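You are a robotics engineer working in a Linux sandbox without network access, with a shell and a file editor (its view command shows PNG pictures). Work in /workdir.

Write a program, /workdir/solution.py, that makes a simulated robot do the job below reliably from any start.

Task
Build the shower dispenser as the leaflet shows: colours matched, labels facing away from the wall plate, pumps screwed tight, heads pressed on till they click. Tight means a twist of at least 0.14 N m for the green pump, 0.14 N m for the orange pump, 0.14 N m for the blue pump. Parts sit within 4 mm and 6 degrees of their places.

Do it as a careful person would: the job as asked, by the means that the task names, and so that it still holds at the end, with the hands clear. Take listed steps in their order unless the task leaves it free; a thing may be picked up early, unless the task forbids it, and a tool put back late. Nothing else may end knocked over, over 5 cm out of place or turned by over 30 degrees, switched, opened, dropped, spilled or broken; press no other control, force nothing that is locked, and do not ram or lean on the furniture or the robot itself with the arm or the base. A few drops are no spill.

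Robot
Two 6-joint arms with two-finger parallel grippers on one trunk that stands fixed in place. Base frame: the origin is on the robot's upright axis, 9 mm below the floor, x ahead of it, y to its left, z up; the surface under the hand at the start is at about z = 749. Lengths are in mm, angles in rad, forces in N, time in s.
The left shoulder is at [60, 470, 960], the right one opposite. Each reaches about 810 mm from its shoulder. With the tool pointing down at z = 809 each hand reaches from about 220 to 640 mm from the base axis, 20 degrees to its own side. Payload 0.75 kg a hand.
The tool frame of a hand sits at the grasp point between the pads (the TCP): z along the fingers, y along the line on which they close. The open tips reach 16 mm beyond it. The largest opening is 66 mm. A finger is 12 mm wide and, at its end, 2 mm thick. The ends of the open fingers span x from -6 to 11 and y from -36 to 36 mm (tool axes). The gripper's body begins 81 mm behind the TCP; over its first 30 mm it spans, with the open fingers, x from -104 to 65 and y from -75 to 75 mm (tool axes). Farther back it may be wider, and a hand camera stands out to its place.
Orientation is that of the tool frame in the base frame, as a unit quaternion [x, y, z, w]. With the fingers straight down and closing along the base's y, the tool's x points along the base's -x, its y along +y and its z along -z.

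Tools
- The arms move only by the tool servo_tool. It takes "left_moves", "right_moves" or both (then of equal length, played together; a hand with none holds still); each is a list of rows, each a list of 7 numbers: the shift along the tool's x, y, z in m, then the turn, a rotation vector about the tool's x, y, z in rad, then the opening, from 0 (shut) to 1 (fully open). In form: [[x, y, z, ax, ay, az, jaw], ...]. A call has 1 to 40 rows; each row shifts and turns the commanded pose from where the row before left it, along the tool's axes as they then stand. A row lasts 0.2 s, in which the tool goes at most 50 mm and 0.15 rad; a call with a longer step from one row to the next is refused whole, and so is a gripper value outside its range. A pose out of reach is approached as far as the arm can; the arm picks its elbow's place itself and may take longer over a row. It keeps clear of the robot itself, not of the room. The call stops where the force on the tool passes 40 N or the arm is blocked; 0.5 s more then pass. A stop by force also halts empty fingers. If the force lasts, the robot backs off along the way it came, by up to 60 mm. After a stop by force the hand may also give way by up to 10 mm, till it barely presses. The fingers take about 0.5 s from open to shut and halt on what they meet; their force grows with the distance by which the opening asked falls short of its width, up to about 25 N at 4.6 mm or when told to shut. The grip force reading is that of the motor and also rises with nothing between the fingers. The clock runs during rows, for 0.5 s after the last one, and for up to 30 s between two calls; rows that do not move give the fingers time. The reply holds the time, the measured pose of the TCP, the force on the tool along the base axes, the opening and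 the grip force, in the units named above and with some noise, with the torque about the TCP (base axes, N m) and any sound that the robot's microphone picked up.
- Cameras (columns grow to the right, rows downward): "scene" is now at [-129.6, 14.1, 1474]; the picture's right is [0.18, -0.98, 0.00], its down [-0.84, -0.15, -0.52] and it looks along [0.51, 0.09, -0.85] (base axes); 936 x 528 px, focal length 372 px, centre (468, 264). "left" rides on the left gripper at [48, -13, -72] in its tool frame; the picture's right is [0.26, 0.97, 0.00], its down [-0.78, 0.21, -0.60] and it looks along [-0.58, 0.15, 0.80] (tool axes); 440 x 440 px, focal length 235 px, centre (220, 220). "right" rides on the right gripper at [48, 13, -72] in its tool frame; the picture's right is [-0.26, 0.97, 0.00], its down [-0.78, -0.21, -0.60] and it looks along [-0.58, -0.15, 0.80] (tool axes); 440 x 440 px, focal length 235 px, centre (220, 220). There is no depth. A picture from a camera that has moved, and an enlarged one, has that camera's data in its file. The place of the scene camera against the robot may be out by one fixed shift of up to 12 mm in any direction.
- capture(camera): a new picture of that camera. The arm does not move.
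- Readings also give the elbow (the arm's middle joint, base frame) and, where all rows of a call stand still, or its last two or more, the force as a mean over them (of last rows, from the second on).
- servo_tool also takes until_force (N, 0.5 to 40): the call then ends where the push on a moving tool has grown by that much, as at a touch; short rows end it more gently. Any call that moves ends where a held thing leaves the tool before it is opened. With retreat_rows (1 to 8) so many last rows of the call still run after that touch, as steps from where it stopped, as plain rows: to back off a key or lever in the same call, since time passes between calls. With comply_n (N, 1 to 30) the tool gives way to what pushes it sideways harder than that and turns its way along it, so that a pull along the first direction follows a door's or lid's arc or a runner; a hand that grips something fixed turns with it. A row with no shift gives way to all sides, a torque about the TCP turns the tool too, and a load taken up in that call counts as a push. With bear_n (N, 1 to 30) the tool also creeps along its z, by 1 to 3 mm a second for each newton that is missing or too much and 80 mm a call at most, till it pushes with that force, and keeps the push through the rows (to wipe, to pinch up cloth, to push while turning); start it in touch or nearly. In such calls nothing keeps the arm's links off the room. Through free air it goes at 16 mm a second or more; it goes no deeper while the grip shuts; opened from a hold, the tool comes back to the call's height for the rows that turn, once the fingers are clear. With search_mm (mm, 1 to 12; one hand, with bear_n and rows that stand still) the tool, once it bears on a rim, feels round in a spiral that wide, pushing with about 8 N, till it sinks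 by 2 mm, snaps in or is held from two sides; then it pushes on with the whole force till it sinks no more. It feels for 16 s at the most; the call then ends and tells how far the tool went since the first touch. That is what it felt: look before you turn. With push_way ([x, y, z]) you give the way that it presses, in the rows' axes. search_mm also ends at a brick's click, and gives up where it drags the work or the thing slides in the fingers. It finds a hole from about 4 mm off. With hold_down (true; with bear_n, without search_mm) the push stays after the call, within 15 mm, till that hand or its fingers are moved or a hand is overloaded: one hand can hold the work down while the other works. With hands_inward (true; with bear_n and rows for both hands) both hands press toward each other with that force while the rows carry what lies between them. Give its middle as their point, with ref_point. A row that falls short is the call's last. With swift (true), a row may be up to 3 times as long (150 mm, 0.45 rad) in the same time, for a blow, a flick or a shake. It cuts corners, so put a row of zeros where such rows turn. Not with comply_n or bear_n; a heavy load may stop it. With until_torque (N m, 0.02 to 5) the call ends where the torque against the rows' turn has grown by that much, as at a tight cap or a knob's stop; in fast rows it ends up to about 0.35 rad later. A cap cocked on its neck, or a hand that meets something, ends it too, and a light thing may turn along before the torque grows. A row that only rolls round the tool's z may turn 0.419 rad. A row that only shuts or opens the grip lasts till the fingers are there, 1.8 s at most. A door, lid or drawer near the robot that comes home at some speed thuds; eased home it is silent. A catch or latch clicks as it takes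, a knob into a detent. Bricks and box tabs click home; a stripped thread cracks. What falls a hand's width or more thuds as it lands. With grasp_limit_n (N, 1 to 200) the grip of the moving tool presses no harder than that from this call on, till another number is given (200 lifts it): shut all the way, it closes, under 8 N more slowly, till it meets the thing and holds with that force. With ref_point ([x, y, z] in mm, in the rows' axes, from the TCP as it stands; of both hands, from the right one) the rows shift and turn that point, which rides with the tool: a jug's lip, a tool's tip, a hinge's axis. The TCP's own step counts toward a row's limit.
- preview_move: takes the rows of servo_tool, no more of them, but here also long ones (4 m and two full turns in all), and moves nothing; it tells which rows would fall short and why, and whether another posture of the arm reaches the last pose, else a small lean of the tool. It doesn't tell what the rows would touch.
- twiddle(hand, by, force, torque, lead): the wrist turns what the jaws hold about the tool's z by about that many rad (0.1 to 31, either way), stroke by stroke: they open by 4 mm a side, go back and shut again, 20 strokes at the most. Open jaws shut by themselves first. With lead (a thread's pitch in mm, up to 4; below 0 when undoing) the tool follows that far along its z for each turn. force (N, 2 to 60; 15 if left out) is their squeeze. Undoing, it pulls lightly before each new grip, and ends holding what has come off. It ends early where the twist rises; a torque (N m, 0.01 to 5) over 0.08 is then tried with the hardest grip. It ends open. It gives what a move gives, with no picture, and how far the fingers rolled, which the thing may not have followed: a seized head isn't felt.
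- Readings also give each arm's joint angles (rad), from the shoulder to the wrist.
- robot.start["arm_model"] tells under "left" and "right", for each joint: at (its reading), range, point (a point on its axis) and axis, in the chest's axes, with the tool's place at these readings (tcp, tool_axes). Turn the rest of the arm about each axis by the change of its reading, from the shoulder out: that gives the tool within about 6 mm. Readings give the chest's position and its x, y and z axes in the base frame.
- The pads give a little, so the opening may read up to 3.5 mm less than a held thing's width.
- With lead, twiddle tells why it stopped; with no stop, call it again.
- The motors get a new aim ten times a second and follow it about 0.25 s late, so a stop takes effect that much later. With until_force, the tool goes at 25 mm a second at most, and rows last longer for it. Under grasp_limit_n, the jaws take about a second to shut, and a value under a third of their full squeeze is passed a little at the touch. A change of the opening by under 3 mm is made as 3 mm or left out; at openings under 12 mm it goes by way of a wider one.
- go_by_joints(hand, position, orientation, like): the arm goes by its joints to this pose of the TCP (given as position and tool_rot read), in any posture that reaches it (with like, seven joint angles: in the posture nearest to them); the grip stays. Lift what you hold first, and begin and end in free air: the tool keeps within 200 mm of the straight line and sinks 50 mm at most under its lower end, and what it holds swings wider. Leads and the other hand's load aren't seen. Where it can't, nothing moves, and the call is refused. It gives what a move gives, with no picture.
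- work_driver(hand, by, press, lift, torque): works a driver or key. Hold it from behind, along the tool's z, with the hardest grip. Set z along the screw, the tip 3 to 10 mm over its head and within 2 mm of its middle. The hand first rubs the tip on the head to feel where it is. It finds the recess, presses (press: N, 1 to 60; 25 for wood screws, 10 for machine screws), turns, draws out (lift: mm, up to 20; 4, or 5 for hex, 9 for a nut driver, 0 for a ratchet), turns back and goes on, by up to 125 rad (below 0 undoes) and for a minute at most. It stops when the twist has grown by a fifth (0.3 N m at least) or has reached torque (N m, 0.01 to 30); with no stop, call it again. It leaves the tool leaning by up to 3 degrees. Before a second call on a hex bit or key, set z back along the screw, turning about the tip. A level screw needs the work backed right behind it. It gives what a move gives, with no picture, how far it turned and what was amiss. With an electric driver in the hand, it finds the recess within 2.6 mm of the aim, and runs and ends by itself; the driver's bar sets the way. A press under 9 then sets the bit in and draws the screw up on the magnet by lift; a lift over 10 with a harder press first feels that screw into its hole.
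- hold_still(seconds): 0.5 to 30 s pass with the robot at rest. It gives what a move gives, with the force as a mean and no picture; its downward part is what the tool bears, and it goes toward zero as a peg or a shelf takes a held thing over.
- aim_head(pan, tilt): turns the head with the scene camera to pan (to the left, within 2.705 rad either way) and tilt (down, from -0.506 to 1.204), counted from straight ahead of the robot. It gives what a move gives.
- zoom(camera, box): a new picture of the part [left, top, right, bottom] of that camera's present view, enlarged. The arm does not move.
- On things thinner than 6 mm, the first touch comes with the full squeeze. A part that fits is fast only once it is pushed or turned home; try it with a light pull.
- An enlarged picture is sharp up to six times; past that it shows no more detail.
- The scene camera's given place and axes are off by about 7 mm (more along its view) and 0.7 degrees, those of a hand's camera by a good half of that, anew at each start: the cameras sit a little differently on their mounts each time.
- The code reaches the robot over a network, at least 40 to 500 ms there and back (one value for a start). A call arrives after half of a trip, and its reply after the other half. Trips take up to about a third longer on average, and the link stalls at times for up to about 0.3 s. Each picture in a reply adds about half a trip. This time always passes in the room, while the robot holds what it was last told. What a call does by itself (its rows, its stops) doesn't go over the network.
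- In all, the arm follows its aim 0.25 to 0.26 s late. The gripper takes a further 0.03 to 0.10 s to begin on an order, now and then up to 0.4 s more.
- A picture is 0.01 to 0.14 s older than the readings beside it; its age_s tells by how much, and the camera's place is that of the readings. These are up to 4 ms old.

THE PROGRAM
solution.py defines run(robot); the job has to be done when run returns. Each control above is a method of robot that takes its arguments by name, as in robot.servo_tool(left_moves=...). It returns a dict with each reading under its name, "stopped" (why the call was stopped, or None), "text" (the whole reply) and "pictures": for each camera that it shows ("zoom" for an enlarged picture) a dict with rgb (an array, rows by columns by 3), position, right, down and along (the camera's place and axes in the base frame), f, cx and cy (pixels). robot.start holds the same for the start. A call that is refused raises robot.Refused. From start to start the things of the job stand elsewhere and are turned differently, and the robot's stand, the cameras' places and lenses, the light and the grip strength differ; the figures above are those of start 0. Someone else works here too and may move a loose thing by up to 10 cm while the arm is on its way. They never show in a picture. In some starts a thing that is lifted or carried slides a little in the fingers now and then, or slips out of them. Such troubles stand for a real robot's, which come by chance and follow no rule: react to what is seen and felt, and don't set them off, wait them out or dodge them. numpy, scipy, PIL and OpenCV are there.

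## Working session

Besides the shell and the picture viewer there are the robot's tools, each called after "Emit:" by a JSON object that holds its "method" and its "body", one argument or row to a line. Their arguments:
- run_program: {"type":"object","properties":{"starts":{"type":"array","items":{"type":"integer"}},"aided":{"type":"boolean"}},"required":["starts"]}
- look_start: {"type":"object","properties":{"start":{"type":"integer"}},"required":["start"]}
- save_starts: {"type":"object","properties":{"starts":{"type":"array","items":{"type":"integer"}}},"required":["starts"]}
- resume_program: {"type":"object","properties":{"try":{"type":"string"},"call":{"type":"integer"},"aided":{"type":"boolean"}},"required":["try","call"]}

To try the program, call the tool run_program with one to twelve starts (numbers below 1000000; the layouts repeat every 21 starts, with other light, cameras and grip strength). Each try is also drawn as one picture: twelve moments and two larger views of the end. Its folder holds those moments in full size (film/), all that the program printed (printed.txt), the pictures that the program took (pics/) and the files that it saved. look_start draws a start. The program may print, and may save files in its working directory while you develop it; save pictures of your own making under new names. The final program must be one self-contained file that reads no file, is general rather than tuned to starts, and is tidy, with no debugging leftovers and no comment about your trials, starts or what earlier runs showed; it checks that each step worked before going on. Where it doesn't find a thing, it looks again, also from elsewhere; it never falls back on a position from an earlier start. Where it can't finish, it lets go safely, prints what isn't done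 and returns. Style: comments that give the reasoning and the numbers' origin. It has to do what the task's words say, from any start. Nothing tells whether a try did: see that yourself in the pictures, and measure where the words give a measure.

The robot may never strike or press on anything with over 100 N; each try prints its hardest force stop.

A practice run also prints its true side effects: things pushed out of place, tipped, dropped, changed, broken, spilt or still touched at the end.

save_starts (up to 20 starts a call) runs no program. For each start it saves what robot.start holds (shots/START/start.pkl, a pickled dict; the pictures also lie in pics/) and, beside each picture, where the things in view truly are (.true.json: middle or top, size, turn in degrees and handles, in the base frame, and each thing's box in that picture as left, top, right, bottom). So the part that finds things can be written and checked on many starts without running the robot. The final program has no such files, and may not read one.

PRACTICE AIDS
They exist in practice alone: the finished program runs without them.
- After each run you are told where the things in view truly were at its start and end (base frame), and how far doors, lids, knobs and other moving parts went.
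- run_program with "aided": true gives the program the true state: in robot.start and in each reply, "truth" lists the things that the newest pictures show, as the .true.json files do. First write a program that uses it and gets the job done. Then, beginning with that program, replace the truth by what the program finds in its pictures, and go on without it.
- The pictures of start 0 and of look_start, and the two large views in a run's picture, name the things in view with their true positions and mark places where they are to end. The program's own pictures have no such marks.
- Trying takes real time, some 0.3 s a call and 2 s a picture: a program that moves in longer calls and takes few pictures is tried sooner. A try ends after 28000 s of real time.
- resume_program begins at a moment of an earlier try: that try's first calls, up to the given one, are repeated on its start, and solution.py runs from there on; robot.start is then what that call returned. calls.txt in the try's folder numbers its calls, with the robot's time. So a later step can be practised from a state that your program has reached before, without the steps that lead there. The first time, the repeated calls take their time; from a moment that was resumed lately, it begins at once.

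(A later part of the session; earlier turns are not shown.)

```bash
cd /workdir; cat src/60_sight.py
```

```text
# ---------------------------------------------------------------------------------------------
# Looking
# ---------------------------------------------------------------------------------------------

GOOD_FIT, FAIR_FIT = 0.55, 0.42  # the quality that a part needs when found anew, and right where it is expected
DECK = deck_shape()
# The leaflet, an A3 sheet that leans back, with a margin. As black, its drawings are never taken for parts.
LEAFLET, LEAFLET_LEAN = block_shape((-10, -225, 0), (150, 225, 315), BLACK), 0.42
# How far a thing may have moved since it was last seen: untouched, touched, shoved, and in the fingers.
STILL = np.array([0.15, 0.15, 0.03, 3e-4, 3e-4, 0.001])
TOUCHED = np.array([2.5, 2.5, 0.1, 0.002, 0.002, 0.05])
MOVED = np.array([10, 10, 0.3, 0.005, 0.005, 0.2])
GRIPPED = np.array([1.5, 0.3, 1.5, 0.004, 0.05, 0.015])
SLIPPED = np.array([5, 1.5, 7, 0.02, 0.25, 0.1])


def camera_pose(data):
    u, _, v = np.linalg.svd(np.c_[data["right"], data["down"], data["along"]])
    return pose(u @ v, data["position"])


class Camera(Body):
    def __init__(self, kalman, name, data, local, sigma, holder=None):
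        super().__init__(kalman, local, sigma)
        self.name, self.holder = name, holder
        self.focal, self.centre = data["f"], np.array([data["cx"], data["cy"]])
        self.size = np.array(data["rgb"].shape[1::-1])
        self.tint = None  # the table's colour as this camera shows it, at unit brightness
        self.opening = FULL_OPENING

    def pixels(self, points):
        points = carry(inverse(self.pose), points)
        return points[..., :2] / np.maximum(points[..., 2:], 10) * self.focal + self.centre

    def fingers(self, opening):
        """Balls in a hand camera's frame that cover what it sees of its own hand."""
        balls = hand_balls(opening)
        balls = np.c_[carry(inverse(self.local), balls[:, :3]), balls[:, 3] + 2]
        return balls[np.linalg.norm(balls[:, :3], axis=1) > 1.3 * balls[:, 3]]

    def framed(self, points):
        """Which points, given in a hand camera's frame, are in its picture and not behind the open fingers."""
        inside = abs(points[:, :2]).max(1) * self.focal < points[:, 2] * self.size[0] / 2.1
        return inside & ~meets_balls(unit(points), self.fingers(FULL_OPENING))


class Sight:
    """Takes pictures and keeps the map in step with them."""

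    def __init__(self, robot, kalman):
        self.robot, self.kalman = robot, kalman
        self.table = Body(kalman, shift(z=741), [0, 0, 10, 0, 0, 0])
        self.parts = make_parts(kalman)
        self.scene = self.table_rim = None
        self.leaflet = None  # its pose in the scene camera's frame, with which the map corrects it

    def fixtures(self):
        return [(DECK, np.eye(4))] + ([] if self.leaflet is None else [(LEAFLET, self.scene.pose @ self.leaflet)])

    def known(self):
        return [part for part in self.parts.values() if part.known]

    def loose(self):
        return [part for part in self.known() if part.movable and part.holder is None]

    def on_plane(self, camera, rays, height=0.0):
        """Where rays of a camera meet the level plane at this height above the table."""
        T = camera.pose
        rays = rays @ T[:3, :3].T
        return T[:3, 3] + rays * (self.table.pose[2, 3] + height - T[2, 3]) / np.minimum(rays[:, 2:], -1e-3)

    def inside_rim(self, points):
        """How far inside the table's rim each point lies."""
        along = unit(np.roll(self.table_rim, -1, 0) - self.table_rim)
        offset = points[..., None, :2] - self.table_rim
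        return (along[:, 0] * offset[..., 1] - along[:, 1] * offset[..., 0]).min(-1)

    def _balance(self, camera, data):
        """The picture divided by the table's colour in it."""
        rgb = data["rgb"].astype(np.float32)
        small = cv2.blur(rgb, (5, 5))[2::6, 2::6] + 1
        v, u = grid(np.arange(small.shape[0]), np.arange(small.shape[1])).T * 6 + 2
        x, y, _ = self.on_plane(camera, np.c_[u - data["cx"], v - data["cy"], np.full(len(u), data["f"])]).T
        level = small.mean(2).ravel()
        tints = small.reshape(-1, 3) / level[:, None]
        # In front of the robot, most of what is bright and pale is table.
        likely = (abs(x - 470) < 220) & (abs(y) < 450) & (level > 60) & (np.ptp(tints, axis=1) < 0.6)
        if camera.tint is None:
            camera.tint = np.median(tints[likely], 0)
        alike = (abs(tints - camera.tint).max(1) < 0.025) & (level > 50)
        if (alike & likely).mean() > 0.15:
            camera.tint = np.median(tints[alike & likely], 0)
        brightness = np.percentile(level[alike], 60) if alike.mean() > 0.03 else 140
        return rgb / (camera.tint * brightness).astype(np.float32)

    def _zoom(self, camera, low, high):
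        box = [int(v) for v in (*low, *high)]
        return self.robot.zoom(camera=camera.name, box=box)["pictures"]["zoom"]

    def picture(self, camera, points=None):
        """A new picture, enlarged (five times at most) to frame these points of the map."""
        size = camera.size
        if points is not None:
            pixels = np.clip(camera.pixels(points), 0, camera.size)
            size = camera.size * np.clip(((np.ptp(pixels, axis=0) + 24) / camera.size).max(), 0.2, 1)
        if size[0] > 0.9 * camera.size[0]:
            data = self.robot.capture(camera=camera.name)["pictures"][camera.name]
        else:
            low = np.clip((pixels.min(0) + pixels.max(0) - size) / 2, 0, camera.size - size)
            data = self._zoom(camera, low, low + size)
        return Picture(self._balance(camera, data), data["f"], (data["cx"], data["cy"]),
                       camera.fingers(camera.opening) if camera.holder else None)

    def aim_scene_camera(self):
        """Points the head at the table, once and for all, and finds the table's rim."""
        self.robot.aim_head(pan=0, tilt=0.85)
        data = self.robot.capture(camera="scene")["pictures"]["scene"]
        self.scene = Camera(self.kalman, "scene", data, camera_pose(data), [7, 7, 9, 0.01, 0.01, 0.01])
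        picture = Picture(self._balance(self.scene, data), data["f"], (data["cx"], data["cy"]))
        pixels = grid(np.arange(picture.size[1]), np.arange(picture.size[0]))[:, ::-1]
        points = self.on_plane(self.scene, picture.rays(pixels))
        top = (picture.label == TABLE) & (abs(picture.signals[GREY]) < 0.05) & (picture.signals[BRIGHT] > -0.4)
        top &= (points[:, 0] < 800).reshape(top.shape)
        top = cv2.morphologyEx(cv2.medianBlur(top.astype(np.uint8), 3), cv2.MORPH_OPEN, np.ones((5, 5), np.uint8))
        _, patch, stats, _ = cv2.connectedComponentsWithStats(top)
        largest = points[patch.ravel() == 1 + stats[1:, cv2.CC_STAT_AREA].argmax(), :2]
        self.table_rim = cv2.approxPolyDP(cv2.convexHull(largest.astype(np.float32)), 6, True)[:, 0].astype(float)

    def panorama(self):
        """The whole table from the scene camera, put together from six pictures enlarged three times."""
        camera, tile = self.scene, self.scene.size // 3
        corners = camera.pixels(np.array([(x, y, z) for x, z in ((190, 730), (800, 1020)) for y in (-680, 680)]))
        low, high = np.clip([corners.min(0), corners.max(0) - tile], 0, camera.size - tile)
        origin = np.floor(np.minimum(low, high))
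        size = tuple(3 * int(v) for v in np.maximum(low, high) + tile - origin)
        centre = 3 * (camera.centre - origin)
        total = np.zeros((size[1], size[0], 4), np.float32)
        for corner in grid(np.linspace(low[0], high[0], 3), np.linspace(low[1], high[1], 2)):
            data = self._zoom(camera, corner, corner + tile)
            # Weights that fade towards each tile's rim leave no seams to be taken for edges.
            fade = np.outer(*(np.minimum(np.arange(n) + 1, n - np.arange(n)) for n in data["rgb"].shape[:2]))
            layer = np.dstack([self._balance(camera, data) * fade[..., None], fade]).astype(np.float32)
            scale = 3 * camera.focal / data["f"]
            offset = centre - 0.5 - scale * (np.array([data["cx"], data["cy"]]) - 0.5)
            total += cv2.warpAffine(layer, np.c_[np.eye(2) * scale, offset], size)
        return Picture(total[..., :3] / np.maximum(total[..., 3:], 1e-3), 3 * camera.focal, centre)

    def _labels_at(self, panorama, poses, points):
        """What the scene camera shows at these points of a thing, for each of many poses. Batches save memory."""
        batches = np.array_split(inverse(self.scene.pose) @ poses, len(poses) // 1000 + 1)
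        return np.vstack([panorama.label_at(panorama.pixels(carry_each(batch, points))) for batch in batches])

    def find_leaflet(self, panorama):
        """Stands the leaflet where the least table shows just inside its outline, and the most just outside."""
        feet = (self.table.pose @ level_poses(np.arange(560, 860, 7), np.arange(-500, 501, 14), np.arange(-0.5, 0.51, 0.05))
                @ turn("y", LEAFLET_LEAN))
        across, up = np.linspace(-200, 200, 21), (6, 20, 40, 60)

        def table_share(points):
            return (self._labels_at(panorama, feet, points) == TABLE).mean(1)

        merit = (table_share(grid([0], across, [-6])) + table_share(grid([0], (-222, 222), up))
                 - 4 * table_share(grid([0], across, up)))
        self.leaflet = inverse(self.scene.pose) @ feet[merit.argmax()]

    def _others(self, eye, *ignored):
        """The shapes and poses of all else that is known, in the frame of an eye."""
        items = self.fixtures() + [part.item for part in self.known() if part not in ignored]
        return [(shape, inverse(eye) @ T) for shape, T in items]

    def unhidden(self, eye, points, *ignored):
        """Which points have none of the known things between them and the eye."""
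        distances = cast_scene(self._others(shift(*eye), *ignored), unit(points - eye))[0]
        return distances > np.linalg.norm(points - eye, axis=1) - 3

    def follow(self, camera, picture, part, stirs=(STILL, MOVED)):
        """Fits a part near its place in the map, and takes a good fit in. Returns True if it is there,
        False if it clearly is not, and None if the picture cannot tell.

        stirs are ever wider doubts about how far it has moved; the map takes over the first that explains it.
        """
        guess, rows = relative(part, camera)
        if part.kind == "rack":
            return True
        if picture.focal < 0.55 * np.linalg.norm(carry(guess, part.anchor)):  # pixels a mm
            return None
        others, doubt, best, missing = self._others(camera.pose, part), self.kalman.doubt(rows), None, True
        for sigma in stirs:
            root = part.stirred(part.footing.pivot, sigma)
            fit = Fit(picture, part.shape, guess, doubt + root @ root.T, others)
            if part.in_hand:
                fit.quality *= 1.25  # from so close, glints and the fingers' reflections spoil a fifth of the outline
            trace("follow", camera, picture, part, fit)
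            quality = fit.quality * (fit.surprise < 22)  # chance leaves 1 in 1000 above 22
            missing &= quality < 0.27 if fit.seen > 40 else sigma is not stirs[0]
            expected = sigma is stirs[0] and np.linalg.norm(fit.twist[:3]) < 8
            needed = FAIR_FIT if expected else max(GOOD_FIT, best[0].quality + 0.08 if best else 0)
            if fit.seen > 40 and quality > needed:
                best = fit, sigma, root @ root.T
            if fit.seen <= 40 or (best and (sigma is STILL or fit.quality > 0.8)):
                break
        if best is None:
            return False if missing else None
        fit, sigma, stir = best
        share = max((0.17, 0.45, 1), key=lambda share: fit.evidence(doubt + share ** 2 * stir))
        self.kalman.loosen(part.footing, share * sigma)
        self.kalman.update(rows, fit.info, fit.pull)
        built_in = any(other.holder is part for other in self.known()) or part.footing is not part and stirs[0] is STILL
        if part.kind in ("plate", "bracket") and not built_in:
            self._slide_by_pitch(picture, part, fit)
        return True

    def _slide_by_pitch(self, picture, part, fit):
        """Holes and pockets repeat, so a part that was shoved by their pitch still fits fairly well where it was.
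        The map slides it along if that explains more outline than chance would (0.3 of it), by most of an end's 54 mm."""
        def merit(x):
            slid = Fit(picture, part.shape, fit.pose @ shift(x), np.diag(0.4 * TOUCHED) ** 2, fit.others)
            return slid.seen * (slid.quality - 0.3) - 40 * (x != 0)

        self.kalman.reframe(part, shift(max(STATION.values(), key=merit)))

    def _patches(self, camera, picture, part):
        """Boxes round the patches of the part's material, over the table, that no known thing explains."""
        mask = cv2.morphologyEx((picture.label == part.material).astype(np.uint8), cv2.MORPH_OPEN,
                                np.ones((3, 3), np.uint8))[::2, ::2].copy()
        v, u = np.nonzero(mask)
        rays = picture.rays(2.0 * np.c_[u, v])
        inside = np.maximum(*(self.inside_rim(self.on_plane(camera, rays, h)) for h in (0, part.anchor[2]))) > -40
        mask[v[~inside], u[~inside]] = 0
        v, u, rays = v[inside], u[inside], rays[inside]
        material = cast_scene(self._others(camera.pose, part), rays)[1]
        explained = np.zeros_like(mask)
        explained[v, u] = np.isin(material, (part.material, BLACK)) if part.material in COLOURS else material != TABLE
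        mask[cv2.dilate(explained, np.ones((5, 5), np.uint8)) > 0] = 0
        mask = cv2.morphologyEx(mask, cv2.MORPH_CLOSE, np.ones((5, 5), np.uint8))
        _, _, stats, middles = cv2.connectedComponentsWithStats(mask)
        distance = np.linalg.norm(self.on_plane(camera, picture.rays(2 * middles)) - camera.pose[:3, 3], axis=1)
        area = stats[:, cv2.CC_STAT_AREA] * (2 * distance / picture.focal) ** 2
        # A patch under a tenth of the part's usual area is too little to tell what it is.
        least = 40 if part.kind in ("collar", "pump", "head") else 500
        order = [k for k in np.argsort(-area) if k > 0 and area[k] > least][:8]
        return [(2.0 * stats[k, :2], 2.0 * (stats[k, :2] + stats[k, 2:4])) for k in order]

    def clues(self, camera, picture, part):
        """The places on the table at which the part's material shows unexplained."""
        middles = np.reshape([(low + high) / 2 for low, high in self._patches(camera, picture, part)], (-1, 2))
        return self.on_plane(camera, picture.rays(middles), 12)

    def _guesses(self, camera, picture, part, rests):
        """For each patch, way of resting and heading: the best place of the part's outline, and its score."""
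        view, guesses = inverse(camera.pose), []
        headings = {"collar": 24 if len(rests) > 1 else 1, "head": 24, "bottle": 24}.get(part.kind, 72)
        for patch, (low, high) in enumerate(self._patches(camera, picture, part)):
            middle = (low + high)[None] / 2
            spot = self.on_plane(camera, picture.rays(middle), rests[0][2, 3])
            scale = picture.focal / carry(view, spot)[0, 2]
            if scale < 0.7:  # with fewer pixels a mm, the small parts of one colour look alike
                continue
            tolerance = (4 if part.shape.reach > 100 else 2.5) * scale
            half = np.minimum(0.35 * (high - low), 100 * scale) + 0.3 * min(part.shape.reach, 60) * scale
            shifts = grid(*(np.arange(-h, h, max(tolerance, h / 14)) for h in half))
            margin = 2 * part.shape.reach * scale
            field = EdgeField(picture, low - margin, high + margin, tolerance)
            for rest, angle in itertools.product(rests, full_circle(headings)):
                lying = self.table.pose @ turn("z", angle) @ rest
                anchor, height = carry(lying, part.anchor), carry(rest, part.anchor)[2]

                def placed(pixel):
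                    return shift(*self.on_plane(camera, picture.rays(pixel), height)[0] - anchor) @ lying

                outline = Outline(picture, part.shape, view @ placed(middle))
                if len(outline) >= 10:
                    scores = field.score(outline, shifts[:, None]) / (outline.trust.sum() + 5)
                    guesses.append((scores.max(), patch, rest, placed(middle + shifts[scores.argmax()])))
        return sorted(guesses, key=lambda guess: -guess[0])

    def find(self, camera, picture, part, rests):
        """Searches the whole picture for a part that lies in one of these ways, and enters it in the map."""
        view, others, tried, best = inverse(camera.pose), self._others(camera.pose, part), [], None
        table_rows = relative(self.table, camera)[1]
        for _, patch, rest, T in self._guesses(camera, picture, part, rests):
            same_patch = [old for old_patch, old in tried if old_patch == patch]
            if len(same_patch) >= 4 or any(np.linalg.norm(to_twist(inverse(T) @ old)[3:]) < 0.4 for old in same_patch):
                continue
            tried.append((patch, T))
            camera_doubt = self.kalman.doubt(adjoint(inverse(T) @ self.table.pose) @ table_rows)
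            for sigma in {"pump": [PROPPED], "rack": [FLAT]}.get(part.kind, [FLAT, PROPPED]):
                doubt = spread(T, np.minimum(sigma, [3, 3, 3, 0.15, 0.15, 4 / part.shape.reach]))
                # Along the line of sight only the part's size tells where it is.
                sight = np.r_[unit(inverse(view @ T)[:3, 3]), 0, 0, 0]
                doubt += np.outer(sight, sight) * (camera_doubt[:3, :3].trace() + sigma[2] ** 2)
                doubt[3:, 3:] += camera_doubt[3:, 3:]
                fit = Fit(picture, part.shape, view @ T, part.without_spin(doubt), others)
                merit = fit.quality * fit.seen / (fit.seen + 15) - (0.1 if sigma is PROPPED else 0)
                if fit.quality > GOOD_FIT and fit.seen > 50 and (best is None or merit > best[0]):
                    best = merit, fit, rest, sigma
                trace("find", camera, picture, part, fit)
                if not 0.2 < fit.quality < 0.75:
                    break
            if len(tried) >= 7:
                break
        if best is None:
            return False
        _, fit, rest, sigma = best
        part.known = True
        self.kalman.reset(part, None, camera.pose @ fit.pose, [50, 50, 50, 0.5, 0.5, 0.5])
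        trust = 0.02 if part.kind == "rack" else 0.5  # the rack's model is only good enough to keep clear of it
        self.kalman.update(relative(part, camera)[1], trust * fit.info, trust * (fit.pull - fit.info @ fit.twist))
        self.lay(part, rest, sigma)
        trace("found", camera, picture, part, fit)
        return True

    def find_stack(self, panorama, stack):
        """Slides and turns a stack of parts over the table to where the picture best shows their colours."""
        footing, slides = stack[0].footing, np.arange(-120, 121, 8)
        poses, merit = footing.pose @ level_poses(slides, slides, np.arange(-0.9, 0.91, 0.09)), 0
        for part in stack:
            points = carry(inverse(footing.pose) @ part.pose, DICE.choice(part.shape.skin, int(part.shape.reach)))
            labels = self._labels_at(panorama, poses, points)
            merit += (labels == part.material).sum(1) - (labels == TABLE).sum(1)
        footing.local = poses[merit.argmax()]
        self.kalman.loosen(footing, MOVED)

    def lay(self, part, rest, sigma):
        """Tells the map that the part rests on the table in this way."""
        T = inverse(self.table.pose) @ part.pose
        wanted = turn("z", heading(T @ inverse(rest))) @ rest
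        wanted[:2, 3] = T[:2, 3]
        self.kalman.pin(part, self.table, wanted, sigma)
```

```bash
cd /workdir; cat src/65_arm.py src/70_room.py
```

```text
# ---------------------------------------------------------------------------------------------
# Moving an arm
# ---------------------------------------------------------------------------------------------

# A joint stops short of its aim by its friction, and sags under the arm's weight. These figures (rad,
# and rad per N m of weight_torques) were fitted to the readings of moves in free air.
FRICTION = np.array([2.0, 3.9, 3.0, 2.5, 2.8, 2.3]) / 1000
LOAD_FRICTION = np.array([0, 1.45, 1.0, 0, 0, 0]) / 1000
SAG = np.array([0, 2.75, 2.0, 10, 7, 0]) / 1000
STIFFNESS = np.array([43, 265, 227, 10, 37, 10])  # N m per rad
ROW_SHIFT, ROW_TURN, MOST_ROWS = 49.0, 0.147, 40  # just within servo_tool's limits
FAST, SLOW, CREEP = 44.0, 14.0, 6.0               # mm per row
EMPTY = 1.2                                       # the thinnest thing to be gripped, the wall plate, reads 3 mm


class Setback(Exception):
    """A step went wrong in a way that a fresh look and another try may mend."""


def spaced(side, waypoints, pace):
    """Joint angles along straight lines between waypoints, pace mm of tool travel apart, easing in and out."""
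    rows = [0.0]
    for a, b in zip(waypoints, waypoints[1:]):
        middle = (a + b) / 2
        rate = to_twist(inverse(chain(side, middle)[2]) @ chain(side, middle + (b - a) / 100)[2]) * 100
        turning = max(np.linalg.norm(rate[3:]), abs(b - a).max())
        rows.append(rows[-1] + 1e-6 + max(np.linalg.norm(rate[:3]), 320 * turning) / pace)
    count = int(rows[-1] + 2)
    steps = np.minimum(np.minimum(np.arange(count), np.arange(count)[::-1]) + 1, 3)
    marks = np.cumsum(steps) / steps.sum() * rows[-1]
    return np.array([np.interp(marks, rows, column) for column in np.array(waypoints).T]).T


class Arm:
    """Turns wanted joint readings into servo_tool rows, and keeps the arm's model up to date."""

    def __init__(self, robot, kalman, name):
        self.robot, self.name, self.side = robot, name, 1 if name == "right" else -1
        self.reply, self.jaw = robot.start, FULL_OPENING
        self.held = self.taken_at = None  # the part in the fingers, and the tool's pose when it was lifted
        self.model = ArmModel(kalman, self.side, self._angles())
        self.way, self.aim = np.zeros(6), self.q  # which way each joint last turned, and what it was told
        data = robot.capture(camera=name)["pictures"][name]
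        mount = inverse(chain(self.side, self.q)[2]) @ camera_pose(data)
        self.camera = Camera(kalman, name, data, mount, [2.5, 2.5, 3.5, 0.006, 0.006, 0.006], self.model)

    @property
    def q(self):
        return self.model.q

    @property
    def opening(self):
        return self.reply[self.name + "_opening"]

    @property
    def twist(self):
        """The torque (N m) that the hand exerts clockwise about its fingers."""
        return -chain(self.side, self.q)[2][:3, 2] @ self.reply[self.name + "_wrist_torque"]

    def _angles(self):
        """The joint readings, which are rounded to 1 mrad, sharpened by the finer reading of the position."""
        q = np.delete(self.reply[self.name + "_joint angles"], 2)
        points, axes, tool = chain(self.side, q)
        miss = self.reply[self.name + "_position"] - tool[:3, 3]
        return q + 0.7 * np.linalg.pinv(np.cross(axes, tool[:3, 3] - points).T) @ miss

    def _aim_for(self, q, push=0.0):
        """What to tell the joints so that they come to q, there pushing down with this force."""
        torques = weight_torques(self.side, q)
        points, axes, tool = chain(self.side, q)
        pushing = -push * np.cross(axes, tool[:3, 3] - points)[:, 2] / 1000
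        way = np.clip(pushing / 0.5, -1, 1) if push else self.way
        return q + way * (FRICTION + LOAD_FRICTION * abs(torques - pushing)) - SAG * torques + pushing / STIFFNESS

    def take_reply(self, reply, touching=False):
        """Takes in the readings. Rows are steps from an aim that cannot be read; in free air the readings tell it."""
        self.reply = reply
        self.model.moved_to(self._angles())
        self.camera.opening = self.opening
        if reply["stopped"]:
            self.aim = self.q
        elif not touching:
            self.aim = self._aim_for(self.q)

    def _send(self, rows, **options):
        try:
            return self.robot.servo_tool(**{self.name + "_moves": rows}, **options)
        except self.robot.Refused as refusal:
            self.take_reply(self.robot.hold_still(seconds=0.5))
            raise Setback(f"the {self.name} arm refused a move: {refusal}") from refusal

    def play(self, path, touching=False, pushes=0.0, **options):
        """Runs through these joint angles, a row each. Returns why the robot stopped, if it did."""
        rows, last = [], self.q
        for q, push in zip(path, np.broadcast_to(pushes, len(path))):
            moved = abs(q - last) > 5e-4
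            self.way, last = np.where(moved, np.sign(q - last), self.way), np.where(moved, q, last)
            aim = self._aim_for(q, push)
            step = to_twist(inverse(chain(self.side, self.aim)[2]) @ chain(self.side, aim)[2])
            count = int(max(np.linalg.norm(step[:3]) / ROW_SHIFT, np.linalg.norm(step[3:]) / ROW_TURN)) + 1
            tools = [chain(self.side, between)[2] for between in np.linspace(self.aim, aim, count + 1)]
            for a, b in zip(tools, tools[1:]):
                step = to_twist(inverse(a) @ b)
                rows.append(np.r_[step[:3] / 1000, step[3:], self.jaw / FULL_OPENING].tolist())
            self.aim = aim
        for first in range(0, len(rows), MOST_ROWS):
            reply = self._send(rows[first:first + MOST_ROWS], **options)
            if reply["stopped"]:
                break
        trace("play", self, path[-1], reply, touching)
        self.take_reply(reply, touching)
        return reply["stopped"]

    def move(self, waypoints, pace, touching=False):
        """Goes through these joint angles; any stop on the way is a setback."""
        if stopped := self.play(spaced(self.side, [self.q, *waypoints], pace), touching):
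            raise Setback(f"the {self.name} arm was stopped: {stopped}")
        if self.held and self.opening < EMPTY:
            raise Setback(f"the {self.held.name} has left the fingers")

    def hurry(self, waypoints):
        """Moves as fast as the stop on force allows, which takes the joints' drag for a push on the tool,
        the more so with the elbow stretched or the heavy bracket in hand."""
        bend = min(q[2] for q in [self.q, *waypoints])
        heavy = self.held and self.held.kind == "bracket"
        self.move(waypoints, np.interp(bend, (0.5, 1.3), (SLOW, FAST)) * (0.5 if heavy else 1))

    def line_to(self, tool):
        """Waypoints, 15 mm apart, on the straight line to a true pose of the tool."""
        start = self.model.pose
        twist = to_twist(inverse(start) @ tool)
        shares = np.linspace(0, 1, int(np.linalg.norm(twist[:3]) / 15) + 2)[1:]
        return [limited(self.model.solve(start @ from_twist(share * twist))) for share in shares]

    def nearest(self, tool, point, wrist_only=False):
        """Joint angles that bring a point of the tool, and less exactly its attitude, to a pose close by.

        A big joint that turns back lands a millimetre off, so small corrections are left to the wrist.
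        The change is bounded, since the linear reckoning fails with the elbow stretched.
        """
        now, rows = self.model.locate()
        weigh = np.diag([1, 1, 0.4, 60, 60, 80]) @ adjoint(shift(*-carry(now, point)) @ now)
        effect, miss = weigh @ rows[:, self.model.slot][:, ArmModel.OFFSET], weigh @ to_twist(inverse(now) @ tool)
        options = []
        for used in itertools.product((0, not wrist_only), repeat=3):
            change = np.linalg.lstsq(effect * (*used, 1, 1, 1), miss, rcond=1e-4)[0]
            change = limited(self.q + change / max(abs(change).max() / 0.2, 1)) - self.q
            doubt = (change * self.way < -5e-4) * (0.6, 1.2, 1.2, 0.2, 0.2, 0)
            options.append((np.linalg.norm(np.r_[effect @ change - miss, doubt]), self.q + change))
        return min(options, key=by_cost)[1]

    def stir(self, q, radius):
        """Swings the fingertips twice round a small circle with the wrist, while the arm aims at q."""
        angles = np.arange(15) * np.pi / 3
        swing = radius / HAND * np.interp(angles, angles[[0, 2, -2, -1]], (0.3, 1, 1, 0))
        path = np.tile(q, (len(angles), 1))
        path[:, 3:5] += np.c_[swing * np.cos(angles) / max(np.sin(q[4]), 0.4), swing * np.sin(angles)]
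        if stopped := self.play(path, touching=True):
            raise Setback(f"the {self.name} arm was stopped: {stopped}")

    def set_jaw(self, opening):
        self.jaw = min(opening, FULL_OPENING)
        self.take_reply(self._send([[0] * 6 + [self.jaw / FULL_OPENING]] * 2), touching=True)

    def balls(self, q):
        """Balls in the map that cover the hand, its load and the forearm at these angles."""
        points, tool = self.model.true_chain(q)
        balls = hand_balls(self.opening if self.held else max(self.opening, self.jaw))
        if self.held:
            skin = carry(self.held.local, self.held.shape.skin)
            balls = np.vstack([balls, np.c_[skin, np.zeros(len(skin))]])
        forearm = np.c_[np.linspace(points[3], points[2], 7), np.full(7, 42)]
        return np.vstack([np.c_[carry(tool, balls[:, :3]), balls[:, 3]], forearm])

# ---------------------------------------------------------------------------------------------
# Keeping clear
# ---------------------------------------------------------------------------------------------

ROOMY = 30.0     # a clearance beyond which more makes no difference
TALLEST = 180.0  # the finished dispenser, and a little


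def clearance(items, centres, radii):
    """The least gap, up to ROOMY, between each set of balls (the last axis) and the (shape, pose) items."""
    flat, radii = centres.reshape(-1, 3), np.broadcast_to(radii, centres.shape[:-1]).ravel()
    gaps, low, high = np.full(len(flat), ROOMY), flat.min(0, initial=FAR), flat.max(0, initial=-FAR)
    for shape, T in items:
        middle = carry(T, shape.middle)
        if np.linalg.norm(np.clip(middle, low, high) - middle) < shape.reach + radii.max(initial=0) + ROOMY:
            local = carry(inverse(T), flat)
            outside = abs(local - shape.middle) - (shape.corners[-1] - shape.middle)
            near = np.flatnonzero(np.maximum(np.maximum(outside[:, 0], outside[:, 1]), outside[:, 2]) - radii < gaps)
            gaps[near] = np.minimum(gaps[near], shape.distance(local[near]) - radii[near])
    return gaps.reshape(centres.shape[:-1]).min(-1)


def raised(q, angle):
    """The posture with the arm swung up about the shoulder, and the hand pointing about as before."""
    return limited(q + angle * np.array([0, -1, 0, 0, np.cos(q[3]), 0]))


class Room:
    """What the arms have to keep clear of: table, deck, leaflet, the things in the map, and each other."""

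    def __init__(self, sight, arms):
        self.sight, self.arms = sight, arms
        self.reserved = []  # pairs of a part and a block that is kept free for it

    def items(self, *ignored):
        return self.sight.fixtures() + [part.item for part in self.sight.known() if not (part.in_hand or part in ignored)]

    def gaps(self, arm, path):
        """The arm's clearance at each of these joint angles."""
        balls = np.array([arm.balls(q) for q in path])
        centres, radii = balls[..., :3], balls[..., 3]
        gaps = np.minimum(clearance(self.items(), centres, radii),
                          (centres[..., 2] - radii).min(1) - self.sight.table.pose[2, 3])
        other = next(other for other in self.arms if other is not arm)
        for *centre, radius in other.balls(other.q):
            if radius > 20:
                gaps = np.minimum(gaps, (np.linalg.norm(centres - centre, axis=2) - radii).min(1) - radius - 15)
        return gaps

    def _squeeze(self, arm, waypoints):
        """How tight a way is: 0 with 25 mm of room all along, and 1 with 5 mm.

        Close to either end no more room can be asked for than there is at that end.
        """
        gaps = self.gaps(arm, [waypoints[0], *spaced(arm.side, waypoints, 20)])
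        ends, steps = np.minimum(gaps, 0.6 * gaps)[[0, -1]], 2.0 * np.arange(len(gaps))
        wanted = np.minimum(np.minimum(ends[0] + steps, ends[1] + steps[::-1]), 25)
        return ((wanted - gaps) / (0.7 * np.maximum(wanted, 0) + 2.5)).max()

    def _easiest(self, arm, ways):
        """The first of these ways that has room, or else the least tight; and how tight it is."""
        best = np.inf, None
        for way in ways:
            best = min(best, (self._squeeze(arm, way), way), key=by_cost)
            if best[0] < 0.1:
                break
        return best

    def _out_from_under(self, arm, q):
        """A posture straight above this one, or level with it, from which the arm is free to swing up."""
        tool = arm.model.true_chain(q)[1]
        tools = [shift(far * np.cos(a), far * np.sin(a)) @ tool for far, a in grid((45, 90, 140), full_circle(8))]
        tools = [shift(z=110) @ tool] + [T for T in tools if not (arm.held and haul(arm, arm.held, T).any())]
        aside = [limited(arm.model.solve(T)) for T in tools]
        return self._easiest(arm, ([q, via, raised(via, 0.45)] for via in [q, *aside]))[1][1]

    def route(self, arm, goal):
        """Waypoints to the goal: an arch that keeps clear, with a step aside at its ends if need be.

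        A load goes low, so that it cannot fall far. On a long way an empty hand goes above all that
        can stand on the table, since any of it may have been moved.
        """
        def position(q):
            return arm.model.true_chain(q)[1][:3, 3] - self.sight.table.pose[:3, 3]

        def arches(a, b):
            ways = [[arm.q, a, raised(a, up), raised(b, down), b, goal]
                    for up, down in sorted(itertools.product((0, 0.12, 0.27, 0.45, 0.7), repeat=2), key=sum)]
            if not arm.held and np.linalg.norm(position(a) - position(b)) > 100:
                ways.sort(key=lambda way: sum(position(q)[2] < TALLEST for q in way[2:4]))
            return ways

        best = self._easiest(arm, arches(arm.q, goal))
        if best[0] > 0.4:
            ends = [self._out_from_under(arm, q) for q in (arm.q, goal)]
            best = min(best, self._easiest(arm, arches(*ends)), key=by_cost)
        trace("route", best[0])
        if best[0] > 1.2:
            raise Setback(f"the {arm.name} arm has no clear way")
        return best[1][1:]
```

```bash
cd /workdir; cat src/78_scout.py
```

```text
# ---------------------------------------------------------------------------------------------
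# Finding the parts and keeping track of them
# ---------------------------------------------------------------------------------------------

def facing(arm, waist, radius, height, tilt=0.0, swing=0.0, roll=0.0):
    """Joint angles with the tool at a radius from the shoulder, tilted outwards from straight down."""
    tool = (shift(60, -470 * arm.side, height) @ turn("z", arm.side * waist) @ shift(x=radius)
            @ turn("z", arm.side * swing) @ turn("y", np.pi - tilt) @ turn("z", arm.side * roll))
    return joints_for(arm.side, tool)


class Scout:
    """Takes the cameras to where they are needed. Only one arm is out over the table at a time."""

    def __init__(self, robot):
        self.kalman = Filter()
        self.sight = Sight(robot, self.kalman)
        self.parts, self.table = self.sight.parts, self.sight.table
        self.bracket, self.plate = self.parts["bracket", METAL], self.parts["plate", METAL]
        self.arms = [Arm(robot, self.kalman, name) for name in ("left", "right")]
        self.room = Room(self.sight, self.arms)
        self.lost = set()  # parts that are not where the map has them

    def park(self, arm):
        """Takes the arm out to its own side, clear of the work and of the scene camera's view."""
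        parked = facing(arm, -0.62, 295, 1060)
        if abs(arm.q - parked)[:3].max() > 0.1:
            arm.hurry(self.room.route(arm, parked))

    def travel(self, arm, q):
        for other in self.arms:
            if other is not arm:
                self.park(other)
        arm.hurry(self.room.route(arm, limited(q)))

    def look(self, arm, touched=(), close_on=None, parts=None):
        """Brings the map up to date with a picture from the hand. Returns it, and the verdict on each part."""
        picture = self.sight.picture(arm.camera, close_on)
        verdicts = {}
        for part in sorted(parts or self.sight.known(), key=lambda part: part in touched):
            stirs = (GRIPPED, SLIPPED) if part.in_hand else (TOUCHED if part in touched else STILL, MOVED)
            verdicts[part] = self.sight.follow(arm.camera, picture, part, stirs)
        trace("look", self, arm, verdicts)
        return picture, verdicts

    def survey(self):
        """Looks the whole table over with the scene camera, for parts that are new or have moved."""
        for arm in self.arms:
            self.park(arm)
        sight, missed = self.sight, {part: part.pose for part in self.lost}
        if sight.scene is None:
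            sight.aim_scene_camera()
        picture = sight.panorama()
        sight.find_leaflet(picture)
        verdicts = {part: part.known and sight.follow(sight.scene, picture, part) for part in self.parts.values()}
        stack = [part for part in sight.known() if part.footing is self.bracket]
        if len(stack) > 1 and np.mean([verdicts[part] is True for part in stack]) < 0.4:
            sight.find_stack(picture, stack)
            verdicts.update({part: sight.follow(sight.scene, picture, part) for part in stack})
        # A part that is half hidden is found once the thing in front of it is in the map.
        for part in 2 * list(self.parts.values()):
            rests = part.rests if part in self.lost else part.rests[:1]
            if not verdicts[part] and part.holder is None and sight.find(sight.scene, picture, part, rests):
                verdicts[part] = True
        self.lost |= {part for part in sight.loose() if verdicts[part] is False}
        # A part that seems to be just where it was missed still has to be seen from close by.
        self.lost -= {part for part, T in missed.items() if verdicts[part] and np.linalg.norm((part.pose - T)[:3, 3]) > 8}
        sight.find_leaflet(picture)  # again, now that the parts have told the table's height
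        trace("look", self, None, verdicts)
        return picture

    def calibrate(self, arm):
        """Looks at the table in five unlike postures, which sorts out the errors of the arm and its camera."""
        height = self.table.pose[2, 3] + 215
        for waist, radius, tilt, swing, roll in ((0.2, 340, 0, 0, -0.3), (0.95, 430, 0.25, -0.9, 1.3),
                                                 (0.7, 520, 0, 0, 2.6), (0.6, 590, 0.55, 0.8, -0.4),
                                                 (0.15, 470, 0.1, 0, -1.9)):
            self.travel(arm, facing(arm, waist, radius, height, tilt, swing, roll))
            picture, verdicts = self.look(arm)
            for part in self.parts.values():
                if verdicts.get(part, False) is False:
                    self.sight.find(arm.camera, picture, part, part.rests[:1])

    def view(self, points, distance, shunned=()):
        """Takes a hand to where its camera sees most of these points, away from the shunned eyes. Returns the arm."""
        middle, options = points.mean(0), []
        attitudes = np.array([turn("z", a) @ turn("y", np.pi - tilt) @ turn("z", roll)
                              for a, tilt, roll in grid(full_circle(12), (0.1, 0.45, 0.8), full_circle(8))])
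        for arm, farther in itertools.product(self.arms, (0, 60, 130)):
            # The middle is to show above the fingertips, a quarter of the way down the picture.
            tools, ahead = attitudes.copy(), carry(arm.camera.local, (distance + farther) * unit(np.array([0, -0.35, 1])))
            tools[:, :3, 3] = middle - tools[:, :3, :3] @ ahead
            q = arm.model.solve(tools)
            costs = strain(q) + 0.5 * np.linalg.norm((q - arm.q) * (2, 1, 1, 1, 1, 0.6), axis=1) + farther / 25
            options += [(costs[k], arm, tools[k]) for k in np.flatnonzero(within_range(q))]
        balls, items, best = hand_balls(FULL_OPENING), self.room.items(), (np.inf, None, None)
        for cost, arm, tool in sorted(options, key=by_cost):
            eye, centres = tool @ arm.camera.local, carry(tool, balls[:, :3])
            cost += sum(6 * np.exp(-np.linalg.norm(eye[:3, 3] - old) / (0.5 * distance)) for old in shunned)
            if (cost < best[0] and (centres[:, 2] - balls[:, 3]).min() > self.table.pose[2, 3] + 25
                    and clearance(items, centres, balls[:, 3]) > 25):
                seen = arm.camera.framed(carry(inverse(eye), points)) & self.sight.unhidden(eye[:3, 3], points)
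                best = min(best, (cost + 10 * (1 - seen.mean()), arm, tool), key=by_cost)
        _, arm, tool = best
        if arm is None:
            raise Setback("no hand can get a view")
        arm.jaw = FULL_OPENING
        self.travel(arm, arm.model.solve(tool))
        return arm

    def search(self, part):
        """Looks for a part that is not in the map or is lost: with the scene camera, and then from close by,
        first where its colour shows unexplained, where it was last, and where that camera cannot see."""
        sight = self.sight
        camera, picture = sight.scene, self.survey()
        points = grid(np.r_[185:230:15, 230:740:30], np.arange(-660, 661, 30), [self.table.pose[2, 3] + 12])
        # The deck hides 60 mm of the table from the scene camera, and no hand gets behind the leaflet.
        points = points[(sight.inside_rim(points + (60, 0, 0)) > 0)
                        & (clearance(self.room.items(part), points[:, None], 0) > 0)
                        & (clearance(sight.fixtures(), points[:, None] + (0, 0, 90), 0) > 0)]
        apart = np.linalg.norm(points[:, None] - points, axis=2)
        odds, unseen, eyes = np.where(sight.unhidden(camera.pose[:3, 3], points, part), 0.1, 1), np.ones(len(points)), []
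        odds += part.known * np.exp(-np.linalg.norm((points - part.pose[:3, 3])[:, :2], axis=1) / 80)
        while (part in self.lost or not part.known) and len(eyes) < 16:
            for clue in sight.clues(camera, picture, part):
                odds += 10 * np.exp(-np.linalg.norm(points - clue, axis=1) / 25)
            nearby = apart[(np.exp(-apart / 50) @ (odds * unseen)).argmax()] < 80
            likeliest = points[np.argsort(-odds * unseen * nearby)[:8]]
            unseen[nearby] *= 0.4
            trace("say", "SEARCH", part.name, likeliest.mean(0))
            try:
                arm = self.view(likeliest, 210, eyes)
            except Setback:
                eyes.append(likeliest[0])
                continue
            camera, picture = arm.camera, self.look(arm)[0]
            eyes.append(camera.pose[:3, 3])
            unseen[camera.framed(carry(inverse(camera.pose), points)) & sight.unhidden(eyes[-1], points, part)] *= 0.4
            if (sight.find(camera, picture, part, part.rests)
                    or any(sight.find(camera, sight.picture(camera, clue + part.shape.reach * 1.5 * CUBE), part, part.rests)
                           for clue in sight.clues(camera, picture, part)[:2])):
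                self.lost.discard(part)
        if part in self.lost or not part.known:
            raise Setback(f"the {part.name} is nowhere to be seen")

    def examine(self, part):
        """Finds a part anew from close by; from afar, a small one may be mixed up with what it touches."""
        arm = self.view(carry(part.pose, part.shape.skin), 150 + part.shape.reach)
        pictures = self.look(arm)[0], self.sight.picture(arm.camera, part.surroundings(35))
        if any(self.sight.find(arm.camera, picture, part, part.rests) for picture in pictures[::-1]):
            self.lost.discard(part)
        else:
            self.lost.add(part)
            self.search(part)

    def confirm(self, arm, part):
        """Looks for the part where the hand expects it, and failing that all over the picture."""
        picture, verdicts = self.look(arm, [part])
        if verdicts[part] or self.look(arm, [part], part.surroundings(12))[1][part]:
            return True
        if not self.sight.find(arm.camera, picture, part, part.rests):
            self.lost.add(part)
            raise Setback(f"the {part.name} is not where it was")
        return False
```

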